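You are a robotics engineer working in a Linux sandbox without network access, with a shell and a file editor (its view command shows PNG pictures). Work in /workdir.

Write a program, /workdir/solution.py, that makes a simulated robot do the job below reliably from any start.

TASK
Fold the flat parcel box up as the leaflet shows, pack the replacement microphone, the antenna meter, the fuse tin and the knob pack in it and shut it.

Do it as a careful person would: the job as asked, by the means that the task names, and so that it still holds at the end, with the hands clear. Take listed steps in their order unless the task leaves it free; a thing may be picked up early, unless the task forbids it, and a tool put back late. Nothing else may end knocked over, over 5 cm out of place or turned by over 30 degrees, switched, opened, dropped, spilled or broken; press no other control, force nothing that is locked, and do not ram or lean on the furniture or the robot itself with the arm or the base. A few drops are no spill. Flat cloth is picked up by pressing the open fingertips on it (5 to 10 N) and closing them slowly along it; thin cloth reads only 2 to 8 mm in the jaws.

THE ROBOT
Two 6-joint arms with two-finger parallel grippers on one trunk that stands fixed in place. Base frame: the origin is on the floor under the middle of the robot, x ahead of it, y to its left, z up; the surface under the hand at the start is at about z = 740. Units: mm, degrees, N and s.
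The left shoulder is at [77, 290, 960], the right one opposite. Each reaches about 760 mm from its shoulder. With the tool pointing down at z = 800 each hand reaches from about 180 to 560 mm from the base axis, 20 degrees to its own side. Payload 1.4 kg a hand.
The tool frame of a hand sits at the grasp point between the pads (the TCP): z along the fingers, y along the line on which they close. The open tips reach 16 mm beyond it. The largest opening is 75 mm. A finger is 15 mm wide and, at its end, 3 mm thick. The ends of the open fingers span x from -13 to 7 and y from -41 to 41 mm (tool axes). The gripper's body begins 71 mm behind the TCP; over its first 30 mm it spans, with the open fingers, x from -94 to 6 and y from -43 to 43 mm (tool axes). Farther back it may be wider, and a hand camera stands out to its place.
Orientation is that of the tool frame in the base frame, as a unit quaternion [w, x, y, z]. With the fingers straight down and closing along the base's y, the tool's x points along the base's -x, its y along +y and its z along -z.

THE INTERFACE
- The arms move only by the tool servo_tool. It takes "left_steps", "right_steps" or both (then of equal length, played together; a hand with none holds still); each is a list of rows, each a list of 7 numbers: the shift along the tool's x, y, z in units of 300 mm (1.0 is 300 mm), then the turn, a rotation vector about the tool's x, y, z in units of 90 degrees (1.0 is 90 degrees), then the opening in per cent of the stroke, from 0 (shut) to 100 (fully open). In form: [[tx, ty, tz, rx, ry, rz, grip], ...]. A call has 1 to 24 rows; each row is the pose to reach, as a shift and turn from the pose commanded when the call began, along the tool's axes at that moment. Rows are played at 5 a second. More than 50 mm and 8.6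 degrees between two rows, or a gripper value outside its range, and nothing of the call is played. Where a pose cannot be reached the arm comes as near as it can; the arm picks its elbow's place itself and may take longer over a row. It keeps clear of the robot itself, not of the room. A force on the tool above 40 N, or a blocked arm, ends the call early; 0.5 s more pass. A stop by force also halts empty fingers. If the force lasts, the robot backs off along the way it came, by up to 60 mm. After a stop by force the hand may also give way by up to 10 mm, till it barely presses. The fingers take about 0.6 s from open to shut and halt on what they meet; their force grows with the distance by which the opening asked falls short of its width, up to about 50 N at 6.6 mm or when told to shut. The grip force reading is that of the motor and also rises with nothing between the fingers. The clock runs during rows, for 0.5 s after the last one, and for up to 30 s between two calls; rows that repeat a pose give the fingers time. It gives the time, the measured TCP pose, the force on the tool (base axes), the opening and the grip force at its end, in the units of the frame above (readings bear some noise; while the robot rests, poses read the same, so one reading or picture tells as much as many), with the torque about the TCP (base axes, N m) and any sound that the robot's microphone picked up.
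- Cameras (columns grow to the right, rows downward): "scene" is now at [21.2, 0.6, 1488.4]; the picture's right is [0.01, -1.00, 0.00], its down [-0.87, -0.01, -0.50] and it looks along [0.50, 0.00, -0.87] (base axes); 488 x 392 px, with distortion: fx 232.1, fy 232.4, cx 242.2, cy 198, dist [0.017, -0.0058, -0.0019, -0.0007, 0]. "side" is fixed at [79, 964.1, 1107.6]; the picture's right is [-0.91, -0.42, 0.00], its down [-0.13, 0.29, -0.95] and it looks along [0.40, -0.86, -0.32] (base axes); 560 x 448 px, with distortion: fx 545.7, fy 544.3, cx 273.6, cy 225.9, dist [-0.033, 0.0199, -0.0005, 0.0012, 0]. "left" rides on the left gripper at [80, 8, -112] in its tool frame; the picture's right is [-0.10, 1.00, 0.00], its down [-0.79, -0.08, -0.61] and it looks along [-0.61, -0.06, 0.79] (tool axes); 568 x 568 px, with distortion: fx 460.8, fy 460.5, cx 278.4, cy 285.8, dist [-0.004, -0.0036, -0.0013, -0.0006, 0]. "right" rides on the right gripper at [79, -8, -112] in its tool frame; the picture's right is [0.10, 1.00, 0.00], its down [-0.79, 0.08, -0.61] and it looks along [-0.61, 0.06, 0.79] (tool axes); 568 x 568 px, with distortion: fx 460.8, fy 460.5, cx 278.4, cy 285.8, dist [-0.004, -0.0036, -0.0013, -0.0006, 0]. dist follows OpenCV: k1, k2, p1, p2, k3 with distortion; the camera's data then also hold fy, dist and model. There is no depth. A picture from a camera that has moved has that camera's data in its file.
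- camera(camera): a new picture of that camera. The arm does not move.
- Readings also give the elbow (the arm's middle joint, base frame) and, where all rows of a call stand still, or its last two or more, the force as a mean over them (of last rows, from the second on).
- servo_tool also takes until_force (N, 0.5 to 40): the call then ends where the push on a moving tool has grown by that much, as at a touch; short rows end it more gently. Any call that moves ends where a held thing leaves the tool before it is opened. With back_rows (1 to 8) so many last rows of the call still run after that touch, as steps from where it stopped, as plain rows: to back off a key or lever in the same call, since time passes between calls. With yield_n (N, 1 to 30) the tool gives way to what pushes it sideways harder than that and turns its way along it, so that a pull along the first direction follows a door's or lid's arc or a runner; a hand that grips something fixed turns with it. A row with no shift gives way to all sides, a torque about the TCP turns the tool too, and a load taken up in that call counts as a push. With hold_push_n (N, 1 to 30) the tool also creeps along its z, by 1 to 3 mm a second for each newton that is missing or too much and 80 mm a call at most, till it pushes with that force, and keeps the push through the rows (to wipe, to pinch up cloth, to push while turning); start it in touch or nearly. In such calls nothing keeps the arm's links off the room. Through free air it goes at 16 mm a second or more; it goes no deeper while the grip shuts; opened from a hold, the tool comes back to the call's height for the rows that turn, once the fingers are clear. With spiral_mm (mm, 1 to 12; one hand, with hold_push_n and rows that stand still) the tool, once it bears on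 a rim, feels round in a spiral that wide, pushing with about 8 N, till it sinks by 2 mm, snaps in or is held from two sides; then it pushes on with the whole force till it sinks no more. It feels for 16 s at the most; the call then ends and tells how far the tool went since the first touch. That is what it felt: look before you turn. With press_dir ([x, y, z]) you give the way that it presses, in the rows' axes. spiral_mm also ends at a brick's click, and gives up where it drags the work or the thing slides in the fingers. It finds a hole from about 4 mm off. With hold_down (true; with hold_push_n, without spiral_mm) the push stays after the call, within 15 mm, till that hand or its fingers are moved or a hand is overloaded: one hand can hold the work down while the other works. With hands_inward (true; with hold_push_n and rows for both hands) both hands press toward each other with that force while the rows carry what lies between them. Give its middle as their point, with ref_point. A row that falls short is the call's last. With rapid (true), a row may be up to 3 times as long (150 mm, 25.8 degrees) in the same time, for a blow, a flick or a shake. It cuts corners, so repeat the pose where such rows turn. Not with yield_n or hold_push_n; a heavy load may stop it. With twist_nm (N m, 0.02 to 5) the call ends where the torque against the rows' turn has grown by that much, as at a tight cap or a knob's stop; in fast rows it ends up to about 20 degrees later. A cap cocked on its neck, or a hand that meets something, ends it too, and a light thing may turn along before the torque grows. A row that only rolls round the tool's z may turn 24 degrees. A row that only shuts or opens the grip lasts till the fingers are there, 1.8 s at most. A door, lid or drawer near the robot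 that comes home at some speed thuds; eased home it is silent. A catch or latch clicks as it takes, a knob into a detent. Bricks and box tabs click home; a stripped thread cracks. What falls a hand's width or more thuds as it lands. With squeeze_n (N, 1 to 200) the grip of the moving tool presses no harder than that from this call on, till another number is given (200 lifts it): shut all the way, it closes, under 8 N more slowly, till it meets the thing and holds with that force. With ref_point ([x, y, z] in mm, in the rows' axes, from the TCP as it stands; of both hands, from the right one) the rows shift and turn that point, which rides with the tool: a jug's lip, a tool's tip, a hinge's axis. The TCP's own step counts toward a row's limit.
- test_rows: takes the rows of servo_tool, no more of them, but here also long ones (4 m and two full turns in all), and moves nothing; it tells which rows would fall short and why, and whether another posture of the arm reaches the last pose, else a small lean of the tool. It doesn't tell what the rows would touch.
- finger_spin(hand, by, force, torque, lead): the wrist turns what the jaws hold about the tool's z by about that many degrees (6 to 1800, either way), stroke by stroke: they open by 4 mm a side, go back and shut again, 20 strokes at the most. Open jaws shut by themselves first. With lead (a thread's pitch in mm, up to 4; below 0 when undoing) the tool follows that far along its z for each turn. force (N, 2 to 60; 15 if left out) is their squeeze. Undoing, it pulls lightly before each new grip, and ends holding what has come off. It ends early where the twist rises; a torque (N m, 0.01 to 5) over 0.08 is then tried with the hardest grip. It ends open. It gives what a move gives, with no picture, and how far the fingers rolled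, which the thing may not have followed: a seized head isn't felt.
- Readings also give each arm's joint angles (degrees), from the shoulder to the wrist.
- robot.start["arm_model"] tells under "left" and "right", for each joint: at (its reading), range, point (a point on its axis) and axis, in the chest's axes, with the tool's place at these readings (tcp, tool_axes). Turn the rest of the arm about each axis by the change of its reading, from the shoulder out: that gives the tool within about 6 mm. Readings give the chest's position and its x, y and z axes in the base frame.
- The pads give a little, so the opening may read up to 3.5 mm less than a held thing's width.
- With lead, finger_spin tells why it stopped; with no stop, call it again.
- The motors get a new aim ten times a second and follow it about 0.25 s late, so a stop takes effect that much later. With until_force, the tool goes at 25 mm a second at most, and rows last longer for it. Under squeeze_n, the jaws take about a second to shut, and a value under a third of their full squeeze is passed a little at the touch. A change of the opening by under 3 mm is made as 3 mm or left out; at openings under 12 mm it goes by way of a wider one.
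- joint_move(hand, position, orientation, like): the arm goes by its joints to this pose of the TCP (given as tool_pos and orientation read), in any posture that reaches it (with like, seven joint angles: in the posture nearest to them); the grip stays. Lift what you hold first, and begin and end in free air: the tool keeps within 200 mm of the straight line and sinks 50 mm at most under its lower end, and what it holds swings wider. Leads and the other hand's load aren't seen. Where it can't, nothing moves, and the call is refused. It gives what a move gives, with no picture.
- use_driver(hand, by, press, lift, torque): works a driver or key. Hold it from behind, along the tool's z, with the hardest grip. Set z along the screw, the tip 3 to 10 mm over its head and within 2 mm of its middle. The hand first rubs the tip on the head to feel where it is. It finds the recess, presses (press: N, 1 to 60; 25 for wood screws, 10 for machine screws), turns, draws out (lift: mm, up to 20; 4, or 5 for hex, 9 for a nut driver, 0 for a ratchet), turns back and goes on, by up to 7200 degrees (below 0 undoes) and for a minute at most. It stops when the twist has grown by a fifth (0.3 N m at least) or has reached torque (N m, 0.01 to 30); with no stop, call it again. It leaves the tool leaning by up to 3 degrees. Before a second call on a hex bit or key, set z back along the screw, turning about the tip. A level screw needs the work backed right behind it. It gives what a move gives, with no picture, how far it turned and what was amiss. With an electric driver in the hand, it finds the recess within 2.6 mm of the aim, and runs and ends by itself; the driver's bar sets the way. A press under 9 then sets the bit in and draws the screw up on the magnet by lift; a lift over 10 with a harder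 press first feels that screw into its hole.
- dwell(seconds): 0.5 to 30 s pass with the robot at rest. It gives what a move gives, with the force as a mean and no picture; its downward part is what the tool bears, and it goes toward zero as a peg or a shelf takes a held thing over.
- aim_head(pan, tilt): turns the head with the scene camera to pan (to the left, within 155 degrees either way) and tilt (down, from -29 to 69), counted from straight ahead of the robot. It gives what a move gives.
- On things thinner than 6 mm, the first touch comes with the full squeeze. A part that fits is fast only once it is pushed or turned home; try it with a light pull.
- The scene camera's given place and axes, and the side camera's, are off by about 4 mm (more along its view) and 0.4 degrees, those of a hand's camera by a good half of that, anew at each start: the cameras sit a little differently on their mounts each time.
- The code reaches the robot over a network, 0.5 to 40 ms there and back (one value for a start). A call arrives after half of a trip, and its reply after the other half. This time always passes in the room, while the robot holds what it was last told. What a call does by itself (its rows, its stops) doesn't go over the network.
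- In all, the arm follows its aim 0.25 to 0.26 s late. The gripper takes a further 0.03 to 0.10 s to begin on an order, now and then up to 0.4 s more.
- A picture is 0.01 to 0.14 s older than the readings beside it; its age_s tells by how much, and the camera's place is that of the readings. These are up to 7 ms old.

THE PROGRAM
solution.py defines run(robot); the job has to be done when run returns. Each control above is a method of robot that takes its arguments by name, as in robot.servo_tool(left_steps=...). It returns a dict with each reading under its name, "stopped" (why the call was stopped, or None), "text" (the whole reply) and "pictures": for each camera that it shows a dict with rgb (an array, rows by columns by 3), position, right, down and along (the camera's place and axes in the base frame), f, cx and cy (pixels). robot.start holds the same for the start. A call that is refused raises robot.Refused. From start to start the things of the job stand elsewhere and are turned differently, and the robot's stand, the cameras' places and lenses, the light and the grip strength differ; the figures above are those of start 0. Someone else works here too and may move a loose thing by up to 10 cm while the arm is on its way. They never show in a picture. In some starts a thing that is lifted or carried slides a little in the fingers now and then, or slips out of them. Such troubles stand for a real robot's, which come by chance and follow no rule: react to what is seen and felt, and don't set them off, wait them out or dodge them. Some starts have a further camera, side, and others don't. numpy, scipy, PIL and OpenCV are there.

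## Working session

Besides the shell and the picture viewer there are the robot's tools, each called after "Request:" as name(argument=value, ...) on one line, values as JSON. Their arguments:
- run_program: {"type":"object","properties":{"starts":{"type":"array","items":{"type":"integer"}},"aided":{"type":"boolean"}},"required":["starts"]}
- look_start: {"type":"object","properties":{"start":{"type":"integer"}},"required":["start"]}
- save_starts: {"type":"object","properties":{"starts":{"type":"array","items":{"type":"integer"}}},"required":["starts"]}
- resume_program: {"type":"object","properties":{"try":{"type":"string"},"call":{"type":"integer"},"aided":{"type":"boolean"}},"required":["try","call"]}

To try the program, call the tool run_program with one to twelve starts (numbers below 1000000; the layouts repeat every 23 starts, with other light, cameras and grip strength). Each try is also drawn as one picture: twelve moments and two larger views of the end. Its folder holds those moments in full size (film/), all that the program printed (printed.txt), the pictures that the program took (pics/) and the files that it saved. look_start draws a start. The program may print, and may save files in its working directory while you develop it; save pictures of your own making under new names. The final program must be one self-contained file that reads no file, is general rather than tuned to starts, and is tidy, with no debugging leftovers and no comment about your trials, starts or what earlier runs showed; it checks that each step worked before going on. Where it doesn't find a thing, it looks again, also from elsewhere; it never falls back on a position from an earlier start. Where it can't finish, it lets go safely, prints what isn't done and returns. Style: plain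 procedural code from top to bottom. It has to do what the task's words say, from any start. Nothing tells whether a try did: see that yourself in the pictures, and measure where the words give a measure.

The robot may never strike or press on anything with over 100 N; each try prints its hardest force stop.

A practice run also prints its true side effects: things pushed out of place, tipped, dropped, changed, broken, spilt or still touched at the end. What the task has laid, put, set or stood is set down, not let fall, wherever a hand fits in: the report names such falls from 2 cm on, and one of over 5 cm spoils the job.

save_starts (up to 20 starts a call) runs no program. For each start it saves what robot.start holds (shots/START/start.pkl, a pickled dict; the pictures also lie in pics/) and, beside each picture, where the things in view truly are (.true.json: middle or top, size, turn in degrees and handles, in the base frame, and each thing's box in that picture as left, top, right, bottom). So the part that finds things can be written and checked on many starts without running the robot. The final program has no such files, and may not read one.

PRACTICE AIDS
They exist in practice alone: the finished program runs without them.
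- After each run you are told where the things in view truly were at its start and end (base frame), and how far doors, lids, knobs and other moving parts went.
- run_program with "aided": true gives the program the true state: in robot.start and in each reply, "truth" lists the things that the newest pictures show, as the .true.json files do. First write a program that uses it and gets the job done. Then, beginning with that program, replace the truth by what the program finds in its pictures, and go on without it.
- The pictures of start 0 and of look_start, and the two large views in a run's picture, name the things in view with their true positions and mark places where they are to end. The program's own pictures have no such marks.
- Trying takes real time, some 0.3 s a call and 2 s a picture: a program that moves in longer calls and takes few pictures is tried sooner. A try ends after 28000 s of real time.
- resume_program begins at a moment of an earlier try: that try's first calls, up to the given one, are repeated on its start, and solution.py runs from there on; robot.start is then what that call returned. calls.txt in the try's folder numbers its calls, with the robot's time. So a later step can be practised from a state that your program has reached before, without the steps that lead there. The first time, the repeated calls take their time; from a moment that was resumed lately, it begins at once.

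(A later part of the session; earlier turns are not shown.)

Request:
resume_program(try="023_start7", call=246, aided=true)

```text
start 7: the program ran to its end; ended at 642 s after 186 calls; force stops 0; side effects: pz box is still touched; pz box inner is still touched; picture: runs/026_start7/film.png
truly, at the start (base frame, mm): flat parcel box middle [440.0, 136.0, 741.0], turned 7.0 degrees; replacement microphone middle [419.0, -250.0, 752.0], turned -96.0 degrees; flat parcel box inside top [440.0, 138.0, 743.0], turned 7.0 degrees; antenna meter middle [541.0, -155.0, 751.0], turned 112.0 degrees; fuse tin middle [448.0, -146.0, 749.0], turned 87.0 degrees; knob pack middle [325.0, -83.0, 750.0], turned -172.0 degrees; flat parcel box left side middle [314.0, 121.0, 741.0], turned to 0.0 degrees (shut 90.0, open 0.0); flat parcel box left front ear middle [326.0, 17.0, 741.0], turned to -0.0 degrees (shut 90.0, open 0.0); flat parcel box left back ear middle [302.0, 226.0, 741.0], turned to 0.0 degrees (shut 90.0, open 0.0); flat parcel box inner wall middle [461.0, -40.0, 741.0], turned to -0.0 degrees (shut 90.0, open 0.0); flat parcel box front wall middle [453.0, 27.0, 741.0], turned to -0.0 degrees (shut 90.0, open 0.0); flat parcel box back wall middle [427.0, 245.0, 741.0], turned to -0.0 degrees (shut 90.0, open 0.0); flat parcel box wall top middle [457.0, -7.0, 741.0], turned to -0.0 degrees (shut 90.0, open 0.0); flat parcel box left lid wing middle [300.0, 339.0, 741.0], turned to 0.0 degrees (shut 90.0, open 0.0); flat parcel box right side middle [566.0, 151.0, 741.0], turned to -0.0 degrees (shut 90.0, open 0.0); flat parcel box lid middle [415.0, 349.0, 741.0], turned to 0.0 degrees (shut 90.0, open 0.0)
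truly, at the end (base frame, mm): flat parcel box middle [387.0, 174.0, 741.0], turned 0.0 degrees; replacement microphone middle [419.0, -250.0, 752.0], turned -96.0 degrees; flat parcel box inside top [387.0, 176.0, 743.0], turned 0.0 degrees; antenna meter middle [541.0, -155.0, 751.0], turned 112.0 degrees; fuse tin middle [448.0, -146.0, 749.0], turned 87.0 degrees; knob pack middle [325.0, -83.0, 750.0], turned -172.0 degrees; flat parcel box inner wall middle [386.0, 94.0, 833.0], turned to 25.0 degrees (shut 90.0, open 0.0); flat parcel box wall top middle [386.0, 78.0, 804.0], turned to 22.0 degrees (shut 90.0, open 0.0); flat parcel box back wall middle [388.0, 284.0, 741.0], turned to 0.1 degrees (shut 90.0, open 0.0); flat parcel box front wall middle [386.0, 87.0, 771.0], turned to 73.6 degrees (shut 90.0, open 0.0); flat parcel box right back ear middle [460.0, 254.0, 776.0], turned to 81.0 degrees (shut 90.0, open 0.0); flat parcel box left back ear middle [314.0, 255.0, 777.0], turned to 81.1 degrees (shut 90.0, open 0.0); flat parcel box left front ear middle [313.0, 97.0, 777.0], turned to 85.5 degrees (shut 90.0, open 0.0); flat parcel box right side middle [489.0, 174.0, 772.0], turned to 80.2 degrees (shut 90.0, open 0.0); flat parcel box right front ear middle [459.0, 96.0, 777.0], turned to 85.8 degrees (shut 90.0, open 0.0); flat parcel box left side middle [285.0, 175.0, 772.0], turned to 79.0 degrees (shut 90.0, open 0.0)
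truly, parts that move: flat parcel box left side turns from 90 (shut) to 0 (open) degrees: 0 at the start, 0 to 148.4 on the way, 79 at the end; flat parcel box left front ear turns from 90 (shut) to 0 (open) degrees: -0 at the start, -28 to 141.1 on the way, 85.5 at the end; flat parcel box left back ear turns from 90 (shut) to 0 (open) degrees: 0 at the start, -28.4 to 141.7 on the way, 81.1 at the end; flat parcel box inner wall turns from 90 (shut) to 0 (open) degrees: -0 at the start, -0.1 to 46.7 on the way, 25 at the end; flat parcel box front wall turns from 90 (shut) to 0 (open) degrees: -0 at the start, -1.6 to 94.5 on the way, 73.6 at the end; flat parcel box back wall turns from 90 (shut) to 0 (open) degrees: -0 at the start, -1.2 to 0.1 on the way, 0.1 at the end; flat parcel box wall top turns from 90 (shut) to 0 (open) degrees: -0 at the start, -3.7 to 42.2 on the way, 22 at the end; flat parcel box left lid wing turns from 90 (shut) to 0 (open) degrees: 0 at the start, 0 to 0.2 on the way, 0.1 at the end
 [0. 0. 0.] F [0 1 2] op 39.2 0.5 FW=-1 IW=7 LFE=81 LS=89 WT=-3 box [387, 175, 743] 0 0 
[395] clear l [ -16.4 -176.6   50.2] e [ 5.6  0.9 -2.3] r [-0.6 -0.6  0.2] F [ 0  0 -1] op 74.9 0.0 IW=10 WT=-1 box [387, 174, 742] 0 0 
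[404] hold l [-1.2 36.7  4.2] e [-1.2  1.7 -0.8] r [ 0.5  0.2 -0.2] F [ 0 -1 23] op 0.0 0.0 FW=0 box [387, 174, 741] 0 0 
MARK held call 404 t 609.5
[412] behind r [ -12.7 -217.     2.2] e [-2.7 -3.   0.2] r [-0.2  0.4  0.1] F [-4 -3  5] op 0.0 37.7  box [387, 174, 741] 0 0 
[413] touch r [  -4.5 -204.8    6.7] e [5.5 0.2 3.7] r [ 0.9 -0.9 -0.1] F [-3 -5  2] op 0.0 38.3  box [387, 174, 741] 0 0 
[414] lift r [  -3.3 -200.4   27.3] e [ 6.7 -3.4 -0.7] r [-0.4 -0.9 -0.5] F [ 1 -2 -2] op 0.0 37.5 FW=3 IW=17 WT=3 box [387, 174, 741] 0 0 
[415] lift r [  -3.4 -187.4   52.6] e [ 6.6 -7.4 -2.4] r [-1.3 -0.4 -0.8] F [ 0 -5 -2] op 0.0 37.5 FW=9 IW=27 WT=9 box [387, 174, 741] 0 0 
[416] lift r [  -3.3 -156.4   79.4] e [ 6.7 -6.4 -0.6] r [-1.  -0.7 -0.7] F [ 0 -3 -2] op 0.0 37.9 FW=19 IW=42 WT=14 box [387, 174, 741] 0 0 
[417] lift r [  -2.6 -115.1  101.9] e [ 7.4 -0.1  6.9] r [ 0.8 -1.1 -0.1] F [-4 -6  1] op 0.0 37.4 FW=47 LFE=82 LS=85 RS=84 WT=13 box [387, 174, 741] 0 0 
[418] lift r [ -2.9 -77.3 102.8] e [7.1 1.7 4.8] r [ 0.9 -1.2 -0.2] F [-3 -5  1] op 0.0 38.0 FW=77 IW=31 LFE=87 LS=84 RFE=87 RS=82 WT=7 box [387, 174, 741] 0 0 
[419] lift r [ -3.6 -51.3  97.6] e [6.4 3.7 8.6] r [ 1.4 -1.   0.1] F [-3 -6  2] op 0.0 37.6 FW=90 IW=36 LFE=90 RFE=91 WT=10 box [387, 174, 741] 0 0 
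[421] open r [ -5.2 -38.3  92.5] e [ 4.8  7.7 13.5] r [ 2.4 -0.2 -0.1] F [ 0 -1 10] op 42.3 0.8 IW=46 LFE=102 RFE=98 WT=14 box [387, 174, 741] 0 0 ROOM 33
[422] down r [ -5.3 -36.3  89. ] e [ 4.7  4.7 26. ] r [ 2.5 -0.6  0.4] F [-5 -8 12] op 42.3 0.9 FW=92 LFE=109 RFE=104 WT=15 box [387, 174, 741] 0 0 ROOM 39
[424] down r [ -3.7 -37.5  83.1] e [ 6.3  7.5 37.1] r [ 3.1 -1.2  1. ] F [ -6 -10  15] op 37.4 0.0 LFE=118 RFE=108 WT=22 box [387, 174, 741] 0 0 ROOM 36
[426] down r [ -2.1 -41.9  76.5] e [ 7.9 13.1 42.5] r [ 4.1 -1.5  1.3] F [-4 -7 15] op 28.3 0.9 FW=94 IW=43 LFE=120 LS=80 RFE=122 WT=30 box [387, 174, 741] 0 0 ROOM 35
[428] squeezed r [  2.7 -63.4  70.6] e [12.7 11.6 41.6] r [ 3.4 -2.5  0.2] F [-4 -7 11] op 0.0 40.8 IW=36 LFE=113 LS=78 RS=80 WT=40 box [387, 174, 741] 0 0 ROOM 29
[431] rest r [  -8.1 -101.1   92.7] e [  1.9 -11.1  -7.3] r [-2.5  0.6 -1.4] F [3 3 0] op 33.9 0.1 FW=73 IW=25 LFE=85 RFE=85 WT=22 box [387, 174, 741] 0 0 ROOM 29
MARK front call 432 t 642.3
```

```bash
cd /workdir && cut -c1-190 runs/026_start7/printed.txt | head -42
```

```text
[254] behind l [-114.6   19.3   42.7] e [ 1.4 -0.7  0.4] r [-0.1 -0.1  0.5] F [-3  0  0] op 74.9 0.1 LS=81 RS=76 box [389, 175, 741] -1 0 
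[255] over 138.0 l [-65.2  21.   31.7] e [-5.2  1.   7.4] r [-0.3  1.2  0.1] F [-7 -1 11] op 74.9 0.6 LBE=-4 LFE=-5 LS=139 box [389, 175, 741] -1 0 
[256] over 139.4 l [-64.4  21.2  30.9] e [-4.4  1.2  6.7] r [-0.2  1.3  0.1] F [-6  1 10] op 74.9 0.8 LBE=-8 LFE=-8 LS=140 box [389, 175, 741] -1 0 
[257] over 141.0 l [-63.5  21.2  30.1] e [-3.5  1.2  5.8] r [-0.2  1.2  0.1] F [-6  0 10] op 74.9 0.9 LBE=-10 LFE=-10 box [389, 175, 741] -1 0 
[258] over 142.5 l [-62.6  21.1  29.5] e [-2.6  1.1  5.2] r [-0.1  1.2  0.6] F [-6  2 11] op 74.9 0.8 LBE=-13 LFE=-13 LS=142 box [389, 175, 741] -1 0 
[259] over 143.5 l [-62.1  21.1  28.9] e [-2.1  1.1  4.6] r [-0.1  1.1  0.6] F [-7  1 11] op 74.9 0.4 LBE=-15 LFE=-15 box [389, 175, 741] -1 0 
[260] over 144.2 l [-62.1  21.4  28.2] e [-2.   1.4  3.9] r [-0.   1.1  0.6] F [-7 -1 12] op 74.9 0.8 LBE=-17 LFE=-17 LS=144 box [389, 175, 741] -1 0 
[261] over 145.6 l [-61.1  21.3  27.5] e [-1.1  1.3  3.3] r [-0.   0.9  0.6] F [-8  1 12] op 74.9 0.8 LBE=-19 LFE=-19 box [389, 175, 741] -1 0 
[263] waited l [-59.6  21.5  25.5] e [0.4 1.5 1.2] r [0.  0.7 0.7] F [-8 -1 11] op 74.9 0.7 LBE=-28 LFE=-28 LS=148 box [389, 175, 741] -1 0 
[266] rest l [-105.3   17.6   95.6] e [11.3 -2.4  3.6] r [-0.8 -2.4  0.5] F [ 0  0 -1] op 74.9 0.0 LBE=-12 LFE=-12 LS=88 box [389, 175, 741] -1 0 
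[273] behind l [122.4  20.9  39.9] e [ 0.7  0.9 -1.3] r [ 0.2 -0.2 -0. ] F [-1  0 -2] op 74.9 0.1  box [389, 175, 741] -1 0 
[274] over 140.7 l [67.  21.2 27.4] e [7.  1.2 3.1] r [ 0.4 -1.2  0.5] F [3 0 6] op 74.9 0.5 RS=135 box [389, 175, 741] -1 0 
[275] over 141.8 l [66.5 21.7 26.9] e [6.4 1.7 2.6] r [ 0.5 -1.1  0.7] F [3 1 5] op 74.9 0.8 RBE=-2 RFE=-2 box [389, 175, 741] -1 0 
[276] over 143.6 l [65.4 21.7 26.1] e [5.3 1.7 1.8] r [ 0.5 -1.   0.6] F [4 0 6] op 74.9 0.8 RBE=-3 RFE=-3 RS=137 box [389, 175, 741] -1 0 
[277] over 145.0 l [64.4 21.8 25.6] e [4.4 1.8 1.3] r [ 0.6 -0.9  0.3] F [4 0 7] op 74.9 0.5 RBE=-5 RFE=-5 box [389, 175, 741] -1 0 
[278] over 145.3 l [64.3 22.  25.5] e [4.3 2.  1.2] r [ 0.7 -1.   0.1] F [5 0 7] op 74.9 0.5 RBE=-6 RFE=-6 RS=139 box [389, 175, 741] -1 0 
[279] over 147.6 l [63.  21.4 24.4] e [3.  1.4 0.1] r [ 0.8 -0.8  0. ] F [ 3  1 10] op 74.9 0.6 RBE=-8 RFE=-8 box [389, 175, 741] -1 0 
[280] over 151.7 l [60.  21.4 22.9] e [-0.   1.4 -1.4] r [ 0.8 -0.4 -0.2] F [ 5  0 10] op 74.9 0.4 RBE=-10 RFE=-10 RS=141 box [389, 175, 741] -1 0 
[281] waited l [58.8 21.7 21.3] e [-1.2  1.7 -3. ] r [ 0.9 -0.2 -0.3] F [ 5  0 10] op 74.9 0.7 RBE=-16 RFE=-16 RS=143 box [389, 175, 741] -1 0 
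[284] rest l [125.   20.   94.3] e [8.4 0.  2.2] r [ 0.2 -1.5  0. ] F [0 0 0] op 74.9 0.0 RBE=-3 RFE=-3 RS=85 box [389, 175, 742] -1 0 
MARK sides call 285 t 407.6
[298] hold r [  72.7 -201.1   -0.2] e [-7.3 -4.1 -4.7] r [-1.   1.   0.4] F [ 1  1 20] op 0.0 38.1  box [389, 175, 742] -1 0 
[303] around l [ -98.9 -111.2   38.2] e [-0.9  0.6 -1.3] r [0.2 0.1 0. ] F [0 0 2] op 43.8 0.1  box [389, 175, 742] -1 0 
[304] gripped l [ -99.4 -111.4   37.7] e [-1.4  0.4 -1.7] r [ 0.   0.3 -0.2] F [-1  0  2] op 2.4 21.5 LFE=0 box [389, 175, 742] -1 0 
[307] waited l [-76.8 -46.3  39.4] e [-0.5  1.2 -1.2] r [ 0.1  0.1 -0.7] F [ 3  0 -1] op 2.4 22.4 LFE=141 LS=86 box [388, 174, 742] -1 0 
[311] rest l [-52.1 -83.9  87. ] e [ 8.5 -5.1  1.9] r [-0.9 -1.6  0.1] F [-1 -1  0] op 30.4 0.1 LFE=81 box [388, 174, 742] -1 0 
[326] hold r [ -67.1 -195.     0.4] e [-7.1 -3.  -5. ] r [-0.6  1.2 -0.1] F [-2  1 22] op 0.0 39.0  box [389, 175, 742] -1 0 
[335] around l [ 101.1 -113.7   40.1] e [ 0.6 -1.9  0.8] r [-0.2 -0.2 -0.2] F [ 0 -1  0] op 44.4 0.0  box [389, 175, 742] -1 0 
[336] gripped l [ 100.8 -113.9   40.6] e [ 0.4 -2.1  1.2] r [-0.3 -0.2 -0.1] F [3 0 0] op 2.4 25.1 RFE=0 RS=87 box [389, 175, 742] -1 0 
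[339] waited l [ 76.3 -45.3  41.6] e [-0.   2.1  1. ] r [-0.1  0.1  0.6] F [ 2  0 -1] op 2.4 24.7 RFE=141 box [389, 175, 742] -1 0 
[343] rest l [ 66.9 -83.2  81.5] e [ 4.2 -2.  -5.6] r [-0.3 -0.7 -0.2] F [-1 -1 -1] op 30.4 0.0 RFE=81 RS=85 box [389, 175, 742] -1 0 
[349] around l [-99.3 112.4  39.1] e [ 0.3  0.6 -0.3] r [ 0.3  0.1 -0.2] F [0 1 2] op 44.4 0.1  box [389, 175, 742] -1 0 
[350] gripped l [-100.6  111.9   38.3] e [-1.   0.1 -1.1] r [ 0.2  0.2 -0.1] F [0 2 2] op 2.4 23.3 LBE=0 box [389, 175, 742] -1 0 
[353] waited l [-76.7  49.   40.7] e [-0.3  1.6  0.1] r [ 0.6 -0.1  0.4] F [ 3 -1 -2] op 2.4 23.1 LBE=141 box [389, 175, 743] -1 1 
[357] rest l [-54.1  78.8  85. ] e [ 7.9 -1.5 -0.3] r [-0.3 -1.7 -0.1] F [-1  0 -2] op 30.4 0.0 LBE=81 box [389, 175, 742] -1 0 
[364] around l [101.  110.8  39.6] e [ 0.9 -1.   0.3] r [-0.1 -0.2 -0.1] F [-3  1  0] op 44.4 0.1  box [389, 175, 742] -1 0 
[365] gripped l [ 99.4 112.4  39.1] e [-0.7  0.6 -0.2] r [ 0.1  0.2 -0. ] F [-2 -1  0] op 2.4 23.4 RBE=0 RS=87 box [389, 175, 742] -1 0 
[368] waited l [76.7 46.6 40.3] e [ 0.4 -0.8 -0.3] r [-0.  -0.  -0.5] F [ 5 -1  1] op 2.4 23.7 RBE=141 box [389, 175, 742] -1 0 
[372] rest l [66.8 80.8 83.5] e [ 3.6  0.4 -2.8] r [ 0.  -0.5  0.4] F [0 1 0] op 30.4 0.1 RBE=81 RS=85 box [389, 175, 742] -1 0 
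MARK ears call 373 t 557.2
[388] press l [ -23.  -142.3    3.5] e [-1.  -1.3 -0.9] r [-0.7  0.6  0.2] F [-2  3 14] op 72.1 0.1  box [388, 173, 742] -1 0 
[390] sq l [ -21.7 -147.     3.8] e [ 0.3 -4.7 -0.6] r [-1.   0.3  0.5] F [ 1 -2  9] op 61.9 6.3  box [388, 171, 742] -1 0 
```

```bash
cd /workdir && ls && cat mk.sh && wc -l src/*.py dev/*.py && cat src/a_kin.py src/b_move.py
```

```text
__pycache__
arm.py
cal1.py
cal2.py
cal3.py
cal_views.pkl
ck
dev
fit7.pkl
geo.py
lib.py
mk.sh
mont.py
off.py
pics
runs
shots
solution.py
src
start0
t1.py
t2.py
t3.py
t4.py
t5.py
t6.py
t7.py
t8.py
t9.py
tab.py
v
#!/bin/bash
cd /workdir; cat src/a_kin.py src/b_move.py src/c_see.py $(ls src/[d-z]_*.py 2>/dev/null) src/dbg.py "$@" > solution.py; python -m py_compile solution.py
   99 src/a_kin.py
  173 src/b_move.py
  274 src/c_see.py
   90 src/d_survey.py
   52 src/dbg.py
  239 src/e_fold.py
  124 dev/base.py
   19 dev/e1.py
   22 dev/e10.py
   28 dev/e2.py
   25 dev/e3.py
   19 dev/e4.py
   18 dev/e5.py
   17 dev/e6.py
   27 dev/e7.py
   14 dev/e8.py
   21 dev/e9.py
   78 dev/mot.py
   13 dev/vis.py
   21 dev/x1.py
   14 dev/x10.py
   25 dev/x11.py
   18 dev/x2.py
   23 dev/x3.py
   11 dev/x4.py
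   29 dev/x5.py
   19 dev/x6.py
   17 dev/x7.py
   12 dev/x8.py
   24 dev/x9.py
 1565 total
"""Fold the flat parcel box, pack the four things in it and shut it."""
import cv2
import numpy as np
from scipy.ndimage import gaussian_filter, gaussian_filter1d, map_coordinates
from scipy.optimize import least_squares
from scipy.spatial.transform import Rotation

# ---------------------------------------------------------------- geometry

X, Y, Z = np.eye(3)
DOWN = np.diag([-1., 1., -1.])
SIDE = {'left': 1, 'right': -1}
LIMITS = np.array([[-148, 173], [-88, 118], [2, 175], [-88, 88], [2, 178], [-118, 118]], float)
STIFFNESS = np.array([80., 80, 80, 10, 10, 10])      # N m per radian
FRICTION = np.array([.45, 1.3, .8, .75, .7, .8])     # degrees by which a joint trails its aim
BACKLASH = np.array([.17, 0, 0, .05, .1, .16])
TIP = np.array([.5, 0, 16])                          # middle of the finger ends, tool frame
HULL = np.array([[x, y * s, z] for s in (-1, 1) for x, y, z in
                 [(0, 41, 16), (-94, 62, -52), (7, 62, -52), (98, 26, -100), (-94, 43, -110)]], float)
TABLE = 740.


def unit(v):
    return np.asarray(v, float) / np.linalg.norm(v)


def turn(vector):
    """Rotation matrix of a rotation vector in degrees."""
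    return cv2.Rodrigues(np.radians(np.asarray(vector, float)))[0]


def rot(axis, degrees):
    return turn(unit(axis) * degrees)


def turn_of(R):
    return np.degrees(Rotation.from_matrix(R).as_rotvec())


def frame(z, x):
    """Tool axes with the fingers along z and the camera's side toward x."""
    z = unit(z)
    x = unit(x - z * np.dot(x, z))
    return np.array([x, np.cross(z, x), z]).T


def forward(hand, q):
    """TCP, tool axes, joint places and joint axes at the joint angles q."""
    s = SIDE[hand]
    R = rot(Z, -s * q[0])
    p1 = np.array([60., 300 * s, 960])
    p2 = p1 + R[:, 0] * 20
    axes = [-s * Z, R[:, 1], R[:, 1], R[:, 1]]
    R = R @ rot(Y, q[1])
    p3 = p2 + R[:, 2] * 264
    R = R @ rot(Y, q[2] - 90)
    p4 = p3 + R @ [245, 0, 60]
    R = R @ rot(Y, q[3] - 90)
    p5 = p4 - R[:, 2] * 74
    axes.append(s * R[:, 0])
    R = R @ rot(X, s * (q[4] - 90))
    axes.append(s * R[:, 2])
    R = R @ rot(Z, s * q[5])
    return p5 + R @ [-44, 0, -166.3], R @ DOWN, np.array([p1, p2, p3, p4, p5, p5]), np.array(axes)


def inverse(hand, p, R):
    """Joint angles for a tool pose, and the room left to the nearest limit (below 0: out of reach)."""
    s = SIDE[hand]
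    wrist = p - 44 * R[:, 0] - 166.3 * R[:, 2] - [60, 300 * s, 960]
    azimuth = np.degrees(np.arctan2(wrist[1], wrist[0]))
    M = rot(Z, -azimuth) @ R @ DOWN
    lean = np.degrees(np.arcsin(np.clip(-M[1, 2], -1, 1)))
    pitch = np.degrees(np.arctan2(M[0, 2], M[2, 2]))
    M = rot(X, -lean) @ rot(Y, -pitch) @ M
    r = np.hypot(wrist[0], wrist[1]) - 20 + 74 * np.sin(np.radians(pitch))
    z = wrist[2] + 74 * np.cos(np.radians(pitch))
    span, fore = np.hypot(r, z), np.hypot(245, 60)
    bend = np.arccos(np.clip((span ** 2 - 264 ** 2 - fore ** 2) / (2 * 264 * fore), -1, 1))
    q2 = np.degrees(np.arctan2(r, z) - np.arctan2(fore * np.sin(bend), 264 + fore * np.cos(bend)))
    q3 = np.degrees(bend + np.arctan2(60, 245))
    q = np.array([-s * azimuth, q2, q3, pitch + 180 - q2 - q3, 90 + s * lean,
                  s * np.degrees(np.arctan2(M[1, 0], M[0, 0]))])
    return q, min((q - LIMITS[:, 0]).min(), (LIMITS[:, 1] - q).min(), 258 + fore - span)


def balls(hand, q, gap):
    """The arm as a set of balls: their middles and radii."""
    p, R, places, axes = forward(hand, q)
    tool = lambda *point: p + R @ point
    rods = [(places[1], places[2], 45, 6), (places[2], places[2], 60, 1), (places[2], places[3], 40, 7),
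            (places[3], places[4], 38, 3), (places[4], places[4] + axes[4] * SIDE[hand] * 62, 36, 3),
            (tool(-44, 0, -90), tool(-44, 0, -170), 32, 4), (tool(0, 0, -125), tool(82, 0, -118), 22, 4)]
    rods += [(tool(x, -27, -87), tool(x, 27, -87), 21, 3) for x in (-10, -44, -78)]
    for s in (-1, 1):
        rods += [(tool(0, s * gap / 2, 8), tool(-30, s * (gap / 2 + 4), -32), 13, 4),
                 (tool(-8, s * (gap / 2 + 9), -54), tool(-56, s * (gap / 2 + 9), -54), 17, 3)]
    return (np.vstack([np.linspace(a, b, n) for a, b, radius, n in rods]),
            np.concatenate([[radius] * n for a, b, radius, n in rods]))

# ---------------------------------------------------------------- moving

S = {}       # the robot, its newest readings and what is known of the room
ARM = {}     # for each hand: its calibration and what it was last told


class GiveUp(Exception):
    pass


def call(name, **arguments):
    reply = getattr(S['robot'], name)(**arguments)
    S['read'] = {**S['read'], **reply}
    return reply


def motors(hand):
    return np.delete(np.array(S['read'][hand + '_joint angles'], float), 2)


def joints(hand):
    return motors(hand) - BACKLASH * np.clip((ARM[hand]['told'] - motors(hand)) / .2, -1, 1)


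def opening(hand):
    return S['read'][hand + '_opening']


def true_pose(hand, q):
    p, R = forward(hand, q + ARM[hand]['offset'])[:2]
    return p + ARM[hand]['shift'], R


def solve(hand, p, R):
    """Joint readings at which the tool truly has this pose, and the room to the limits."""
    q, room = inverse(hand, p - ARM[hand]['shift'], R)
    q = q - ARM[hand]['offset']
    return q, min(room + 4, (q - LIMITS[:, 0]).min(), (LIMITS[:, 1] - q).min())


def where(hand, point=TIP):
    p, R = true_pose(hand, joints(hand))
    return p + R @ point


def arm_gap(readings, gaps):
    """The room between the two arms at these joint readings and openings."""
    (a, r), (b, s) = (balls(hand, readings[hand] + ARM[hand]['offset'], gaps[hand]) for hand in SIDE)
    apart = a[:, None] - b + ARM['left']['shift'] - ARM['right']['shift']
    return (np.linalg.norm(apart, axis=2) - r[:, None] - s).min()


def yielding(hand, q, force, point):
    """By how many degrees the soft joints must be overdriven to push with this force at a tool point."""
    p, R, places, axes = forward(hand, q)
    return np.degrees((np.cross(p + R @ point - places, force) * axes).sum(1) / 1000 / STIFFNESS)


def take_over(hand):
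    """Start planning from where the arm stands."""
    q = motors(hand)
    ARM[hand].update(q=q, told=q, way=np.zeros(6), push=np.zeros(6))


def begin(robot):
    S.update(robot=robot, read=dict(robot.start))
    for hand in SIDE:
        ARM[hand] = dict(offset=np.zeros(6), shift=np.zeros(3), mount=np.zeros(6), grip=100.,
                         lead=FRICTION.copy(), sag=np.zeros(6))
        take_over(hand)


def aim(hand, q, push, grip):
    """One row: the joint aims that bring the arm to q against its friction."""
    arm = ARM[hand]
    arm['way'] = np.clip(arm['way'] + (q + push - arm['q'] - arm['push']) / .15, -1, 1)
    arm.update(q=q, push=push)
    told = q + arm['lead'] * arm['way'] + arm['sag'] + push
    return np.clip(told, LIMITS[:, 0] + .7, LIMITS[:, 1] - .7), grip, q


def plan(hand, stops, point=TIP, step=35., angle=7., gap=None, force=(0, 0, 0), rest=0, rows=1):
    """Rows that carry a tool point in straight lines through stops, each a place and tool axes."""
    arm = ARM[hand]
    p0, R0 = true_pose(hand, arm['q'])
    p0, push0, poses = p0 + R0 @ point, arm['push'], []
    for p, R in stops:
        p, R = p0 if p is None else p, R0 if R is None else R
        spin = turn_of(R0.T @ R)
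        n = int(np.ceil(max(np.linalg.norm(p - p0) / step, np.linalg.norm(spin) / angle, rows)))
        poses += [(p0 + (p - p0) * i / n, R0 @ turn(spin * i / n)) for i in range(1, n + 1)]
        p0, R0 = p, R
    path = [solve(hand, p - R @ point, R) for p, R in poses]
    if min(room for q, room in path) < -3:
        raise GiveUp('a pose is out of the %s arm\'s reach' % hand)
    grip = arm['grip'] if gap is None else gap / .75
    aims = []
    for i, (q, room) in enumerate(path):
        share = min(1., (i + 1) / min(len(path), max(rows, 3)))
        push = push0 * (1 - share) + yielding(hand, q, np.array(force, float), point) * share
        aims.append(aim(hand, q, push, grip))
    return aims + aims[-1:] * rest


def play(plans, **options):
    """Play the rows of one hand or of both. Tells whether all of them ran."""
    queue = {hand: [] for hand in plans}
    last = {hand: ARM[hand]['told'] for hand in plans}
    for i in range(max(map(len, plans.values()))):
        rows = {hand: plans[hand][min(i, len(plans[hand]) - 1)] for hand in plans}
        room = arm_gap({hand: rows[hand][2] if hand in rows else ARM[hand]['q'] for hand in SIDE},
                       {hand: max(rows[hand][1] * .75 if hand in rows else 0, opening(hand)) for hand in SIDE})
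        S['room'] = min(S.get('room', 999), room)
        if room < 0:
            for hand in plans:
                ARM[hand]['q'] = motors(hand)
            raise GiveUp('the arms would touch')
        pairs = [(forward(hand, last[hand]), forward(hand, rows[hand][0])) for hand in plans]
        n = int(max(max(np.linalg.norm(b[0] - a[0]) / 44, np.linalg.norm(turn_of(a[1].T @ b[1])) / 7.8)
                    for a, b in pairs)) + 1
        for hand, (q, grip, _) in rows.items():
            queue[hand] += [(last[hand] + (q - last[hand]) * j / n, grip) for j in range(1, n + 1)]
            last[hand] = q
    for first in range(0, max(map(len, queue.values())), 20):
        steps = {}
        for hand in plans:
            p0, R0 = forward(hand, ARM[hand]['told'])[:2]
            steps[hand + '_steps'] = []
            for q, grip in queue[hand][first:first + 20]:
                p, R = forward(hand, q)[:2]
                row = [*R0.T @ (p - p0) / 300, *turn_of(R0.T @ R) / 90, np.clip(grip, 0, 100)]
                steps[hand + '_steps'].append([float(value) for value in row])
                ARM[hand].update(told=q, grip=grip)
        reply = call('servo_tool', **steps, **options)
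        if reply['stopped'] or any('reach' in key for key in reply):
            for hand in SIDE if reply['stopped'] else plans:
                take_over(hand)
            return False
    return True


def move(hand, *stops, squeeze=None, **how):
    return play({hand: plan(hand, stops, **how)}, **({'squeeze_n': squeeze} if squeeze else {}))


def swing(hand, p, R, gap=None, point=TIP):
    """Go through free air by the joints."""
    arm = ARM[hand]
    start, (goal, room) = arm['q'], solve(hand, p - R @ point, R)
    if room < -3:
        raise GiveUp('a pose is out of the %s arm\'s reach' % hand)
    n = int(np.abs(goal - start).max() / 7) + 1
    grip = arm['grip'] if gap is None else gap / .75
    return play({hand: [aim(hand, start + (goal - start) * i / n, np.zeros(6), grip) for i in range(1, n + 1)]})


def settle(hand, point=TIP, within=1.):
    """In free air, learn the joints' friction and sag till the arm stands where it should."""
    arm = ARM[hand]
    play({hand: [aim(hand, arm['q'], arm['push'], arm['grip'])]})
    for _ in range(4):
        p, R = true_pose(hand, arm['q'])
        miss = arm['q'] - joints(hand)
        if np.linalg.norm(p + R @ point - where(hand, point)) < within and np.abs(miss).max() < .45:
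            break
        off = np.abs(miss) > [.09, .09, .09, .17, .17, .25]
        lesson = np.clip(miss, -.6, .6) * (np.abs(arm['way']) > .9) * off
        arm['lead'] = np.clip(arm['lead'] + lesson * arm['way'] / 2, .3 * FRICTION, 2 * FRICTION)
        arm['sag'] = np.clip(arm['sag'] + lesson / 2, -1.5, 1.5)
        arm['way'] = np.where(off, np.sign(miss), arm['way'])
        play({hand: [aim(hand, arm['q'], arm['push'], arm['grip'])] * 2})
```

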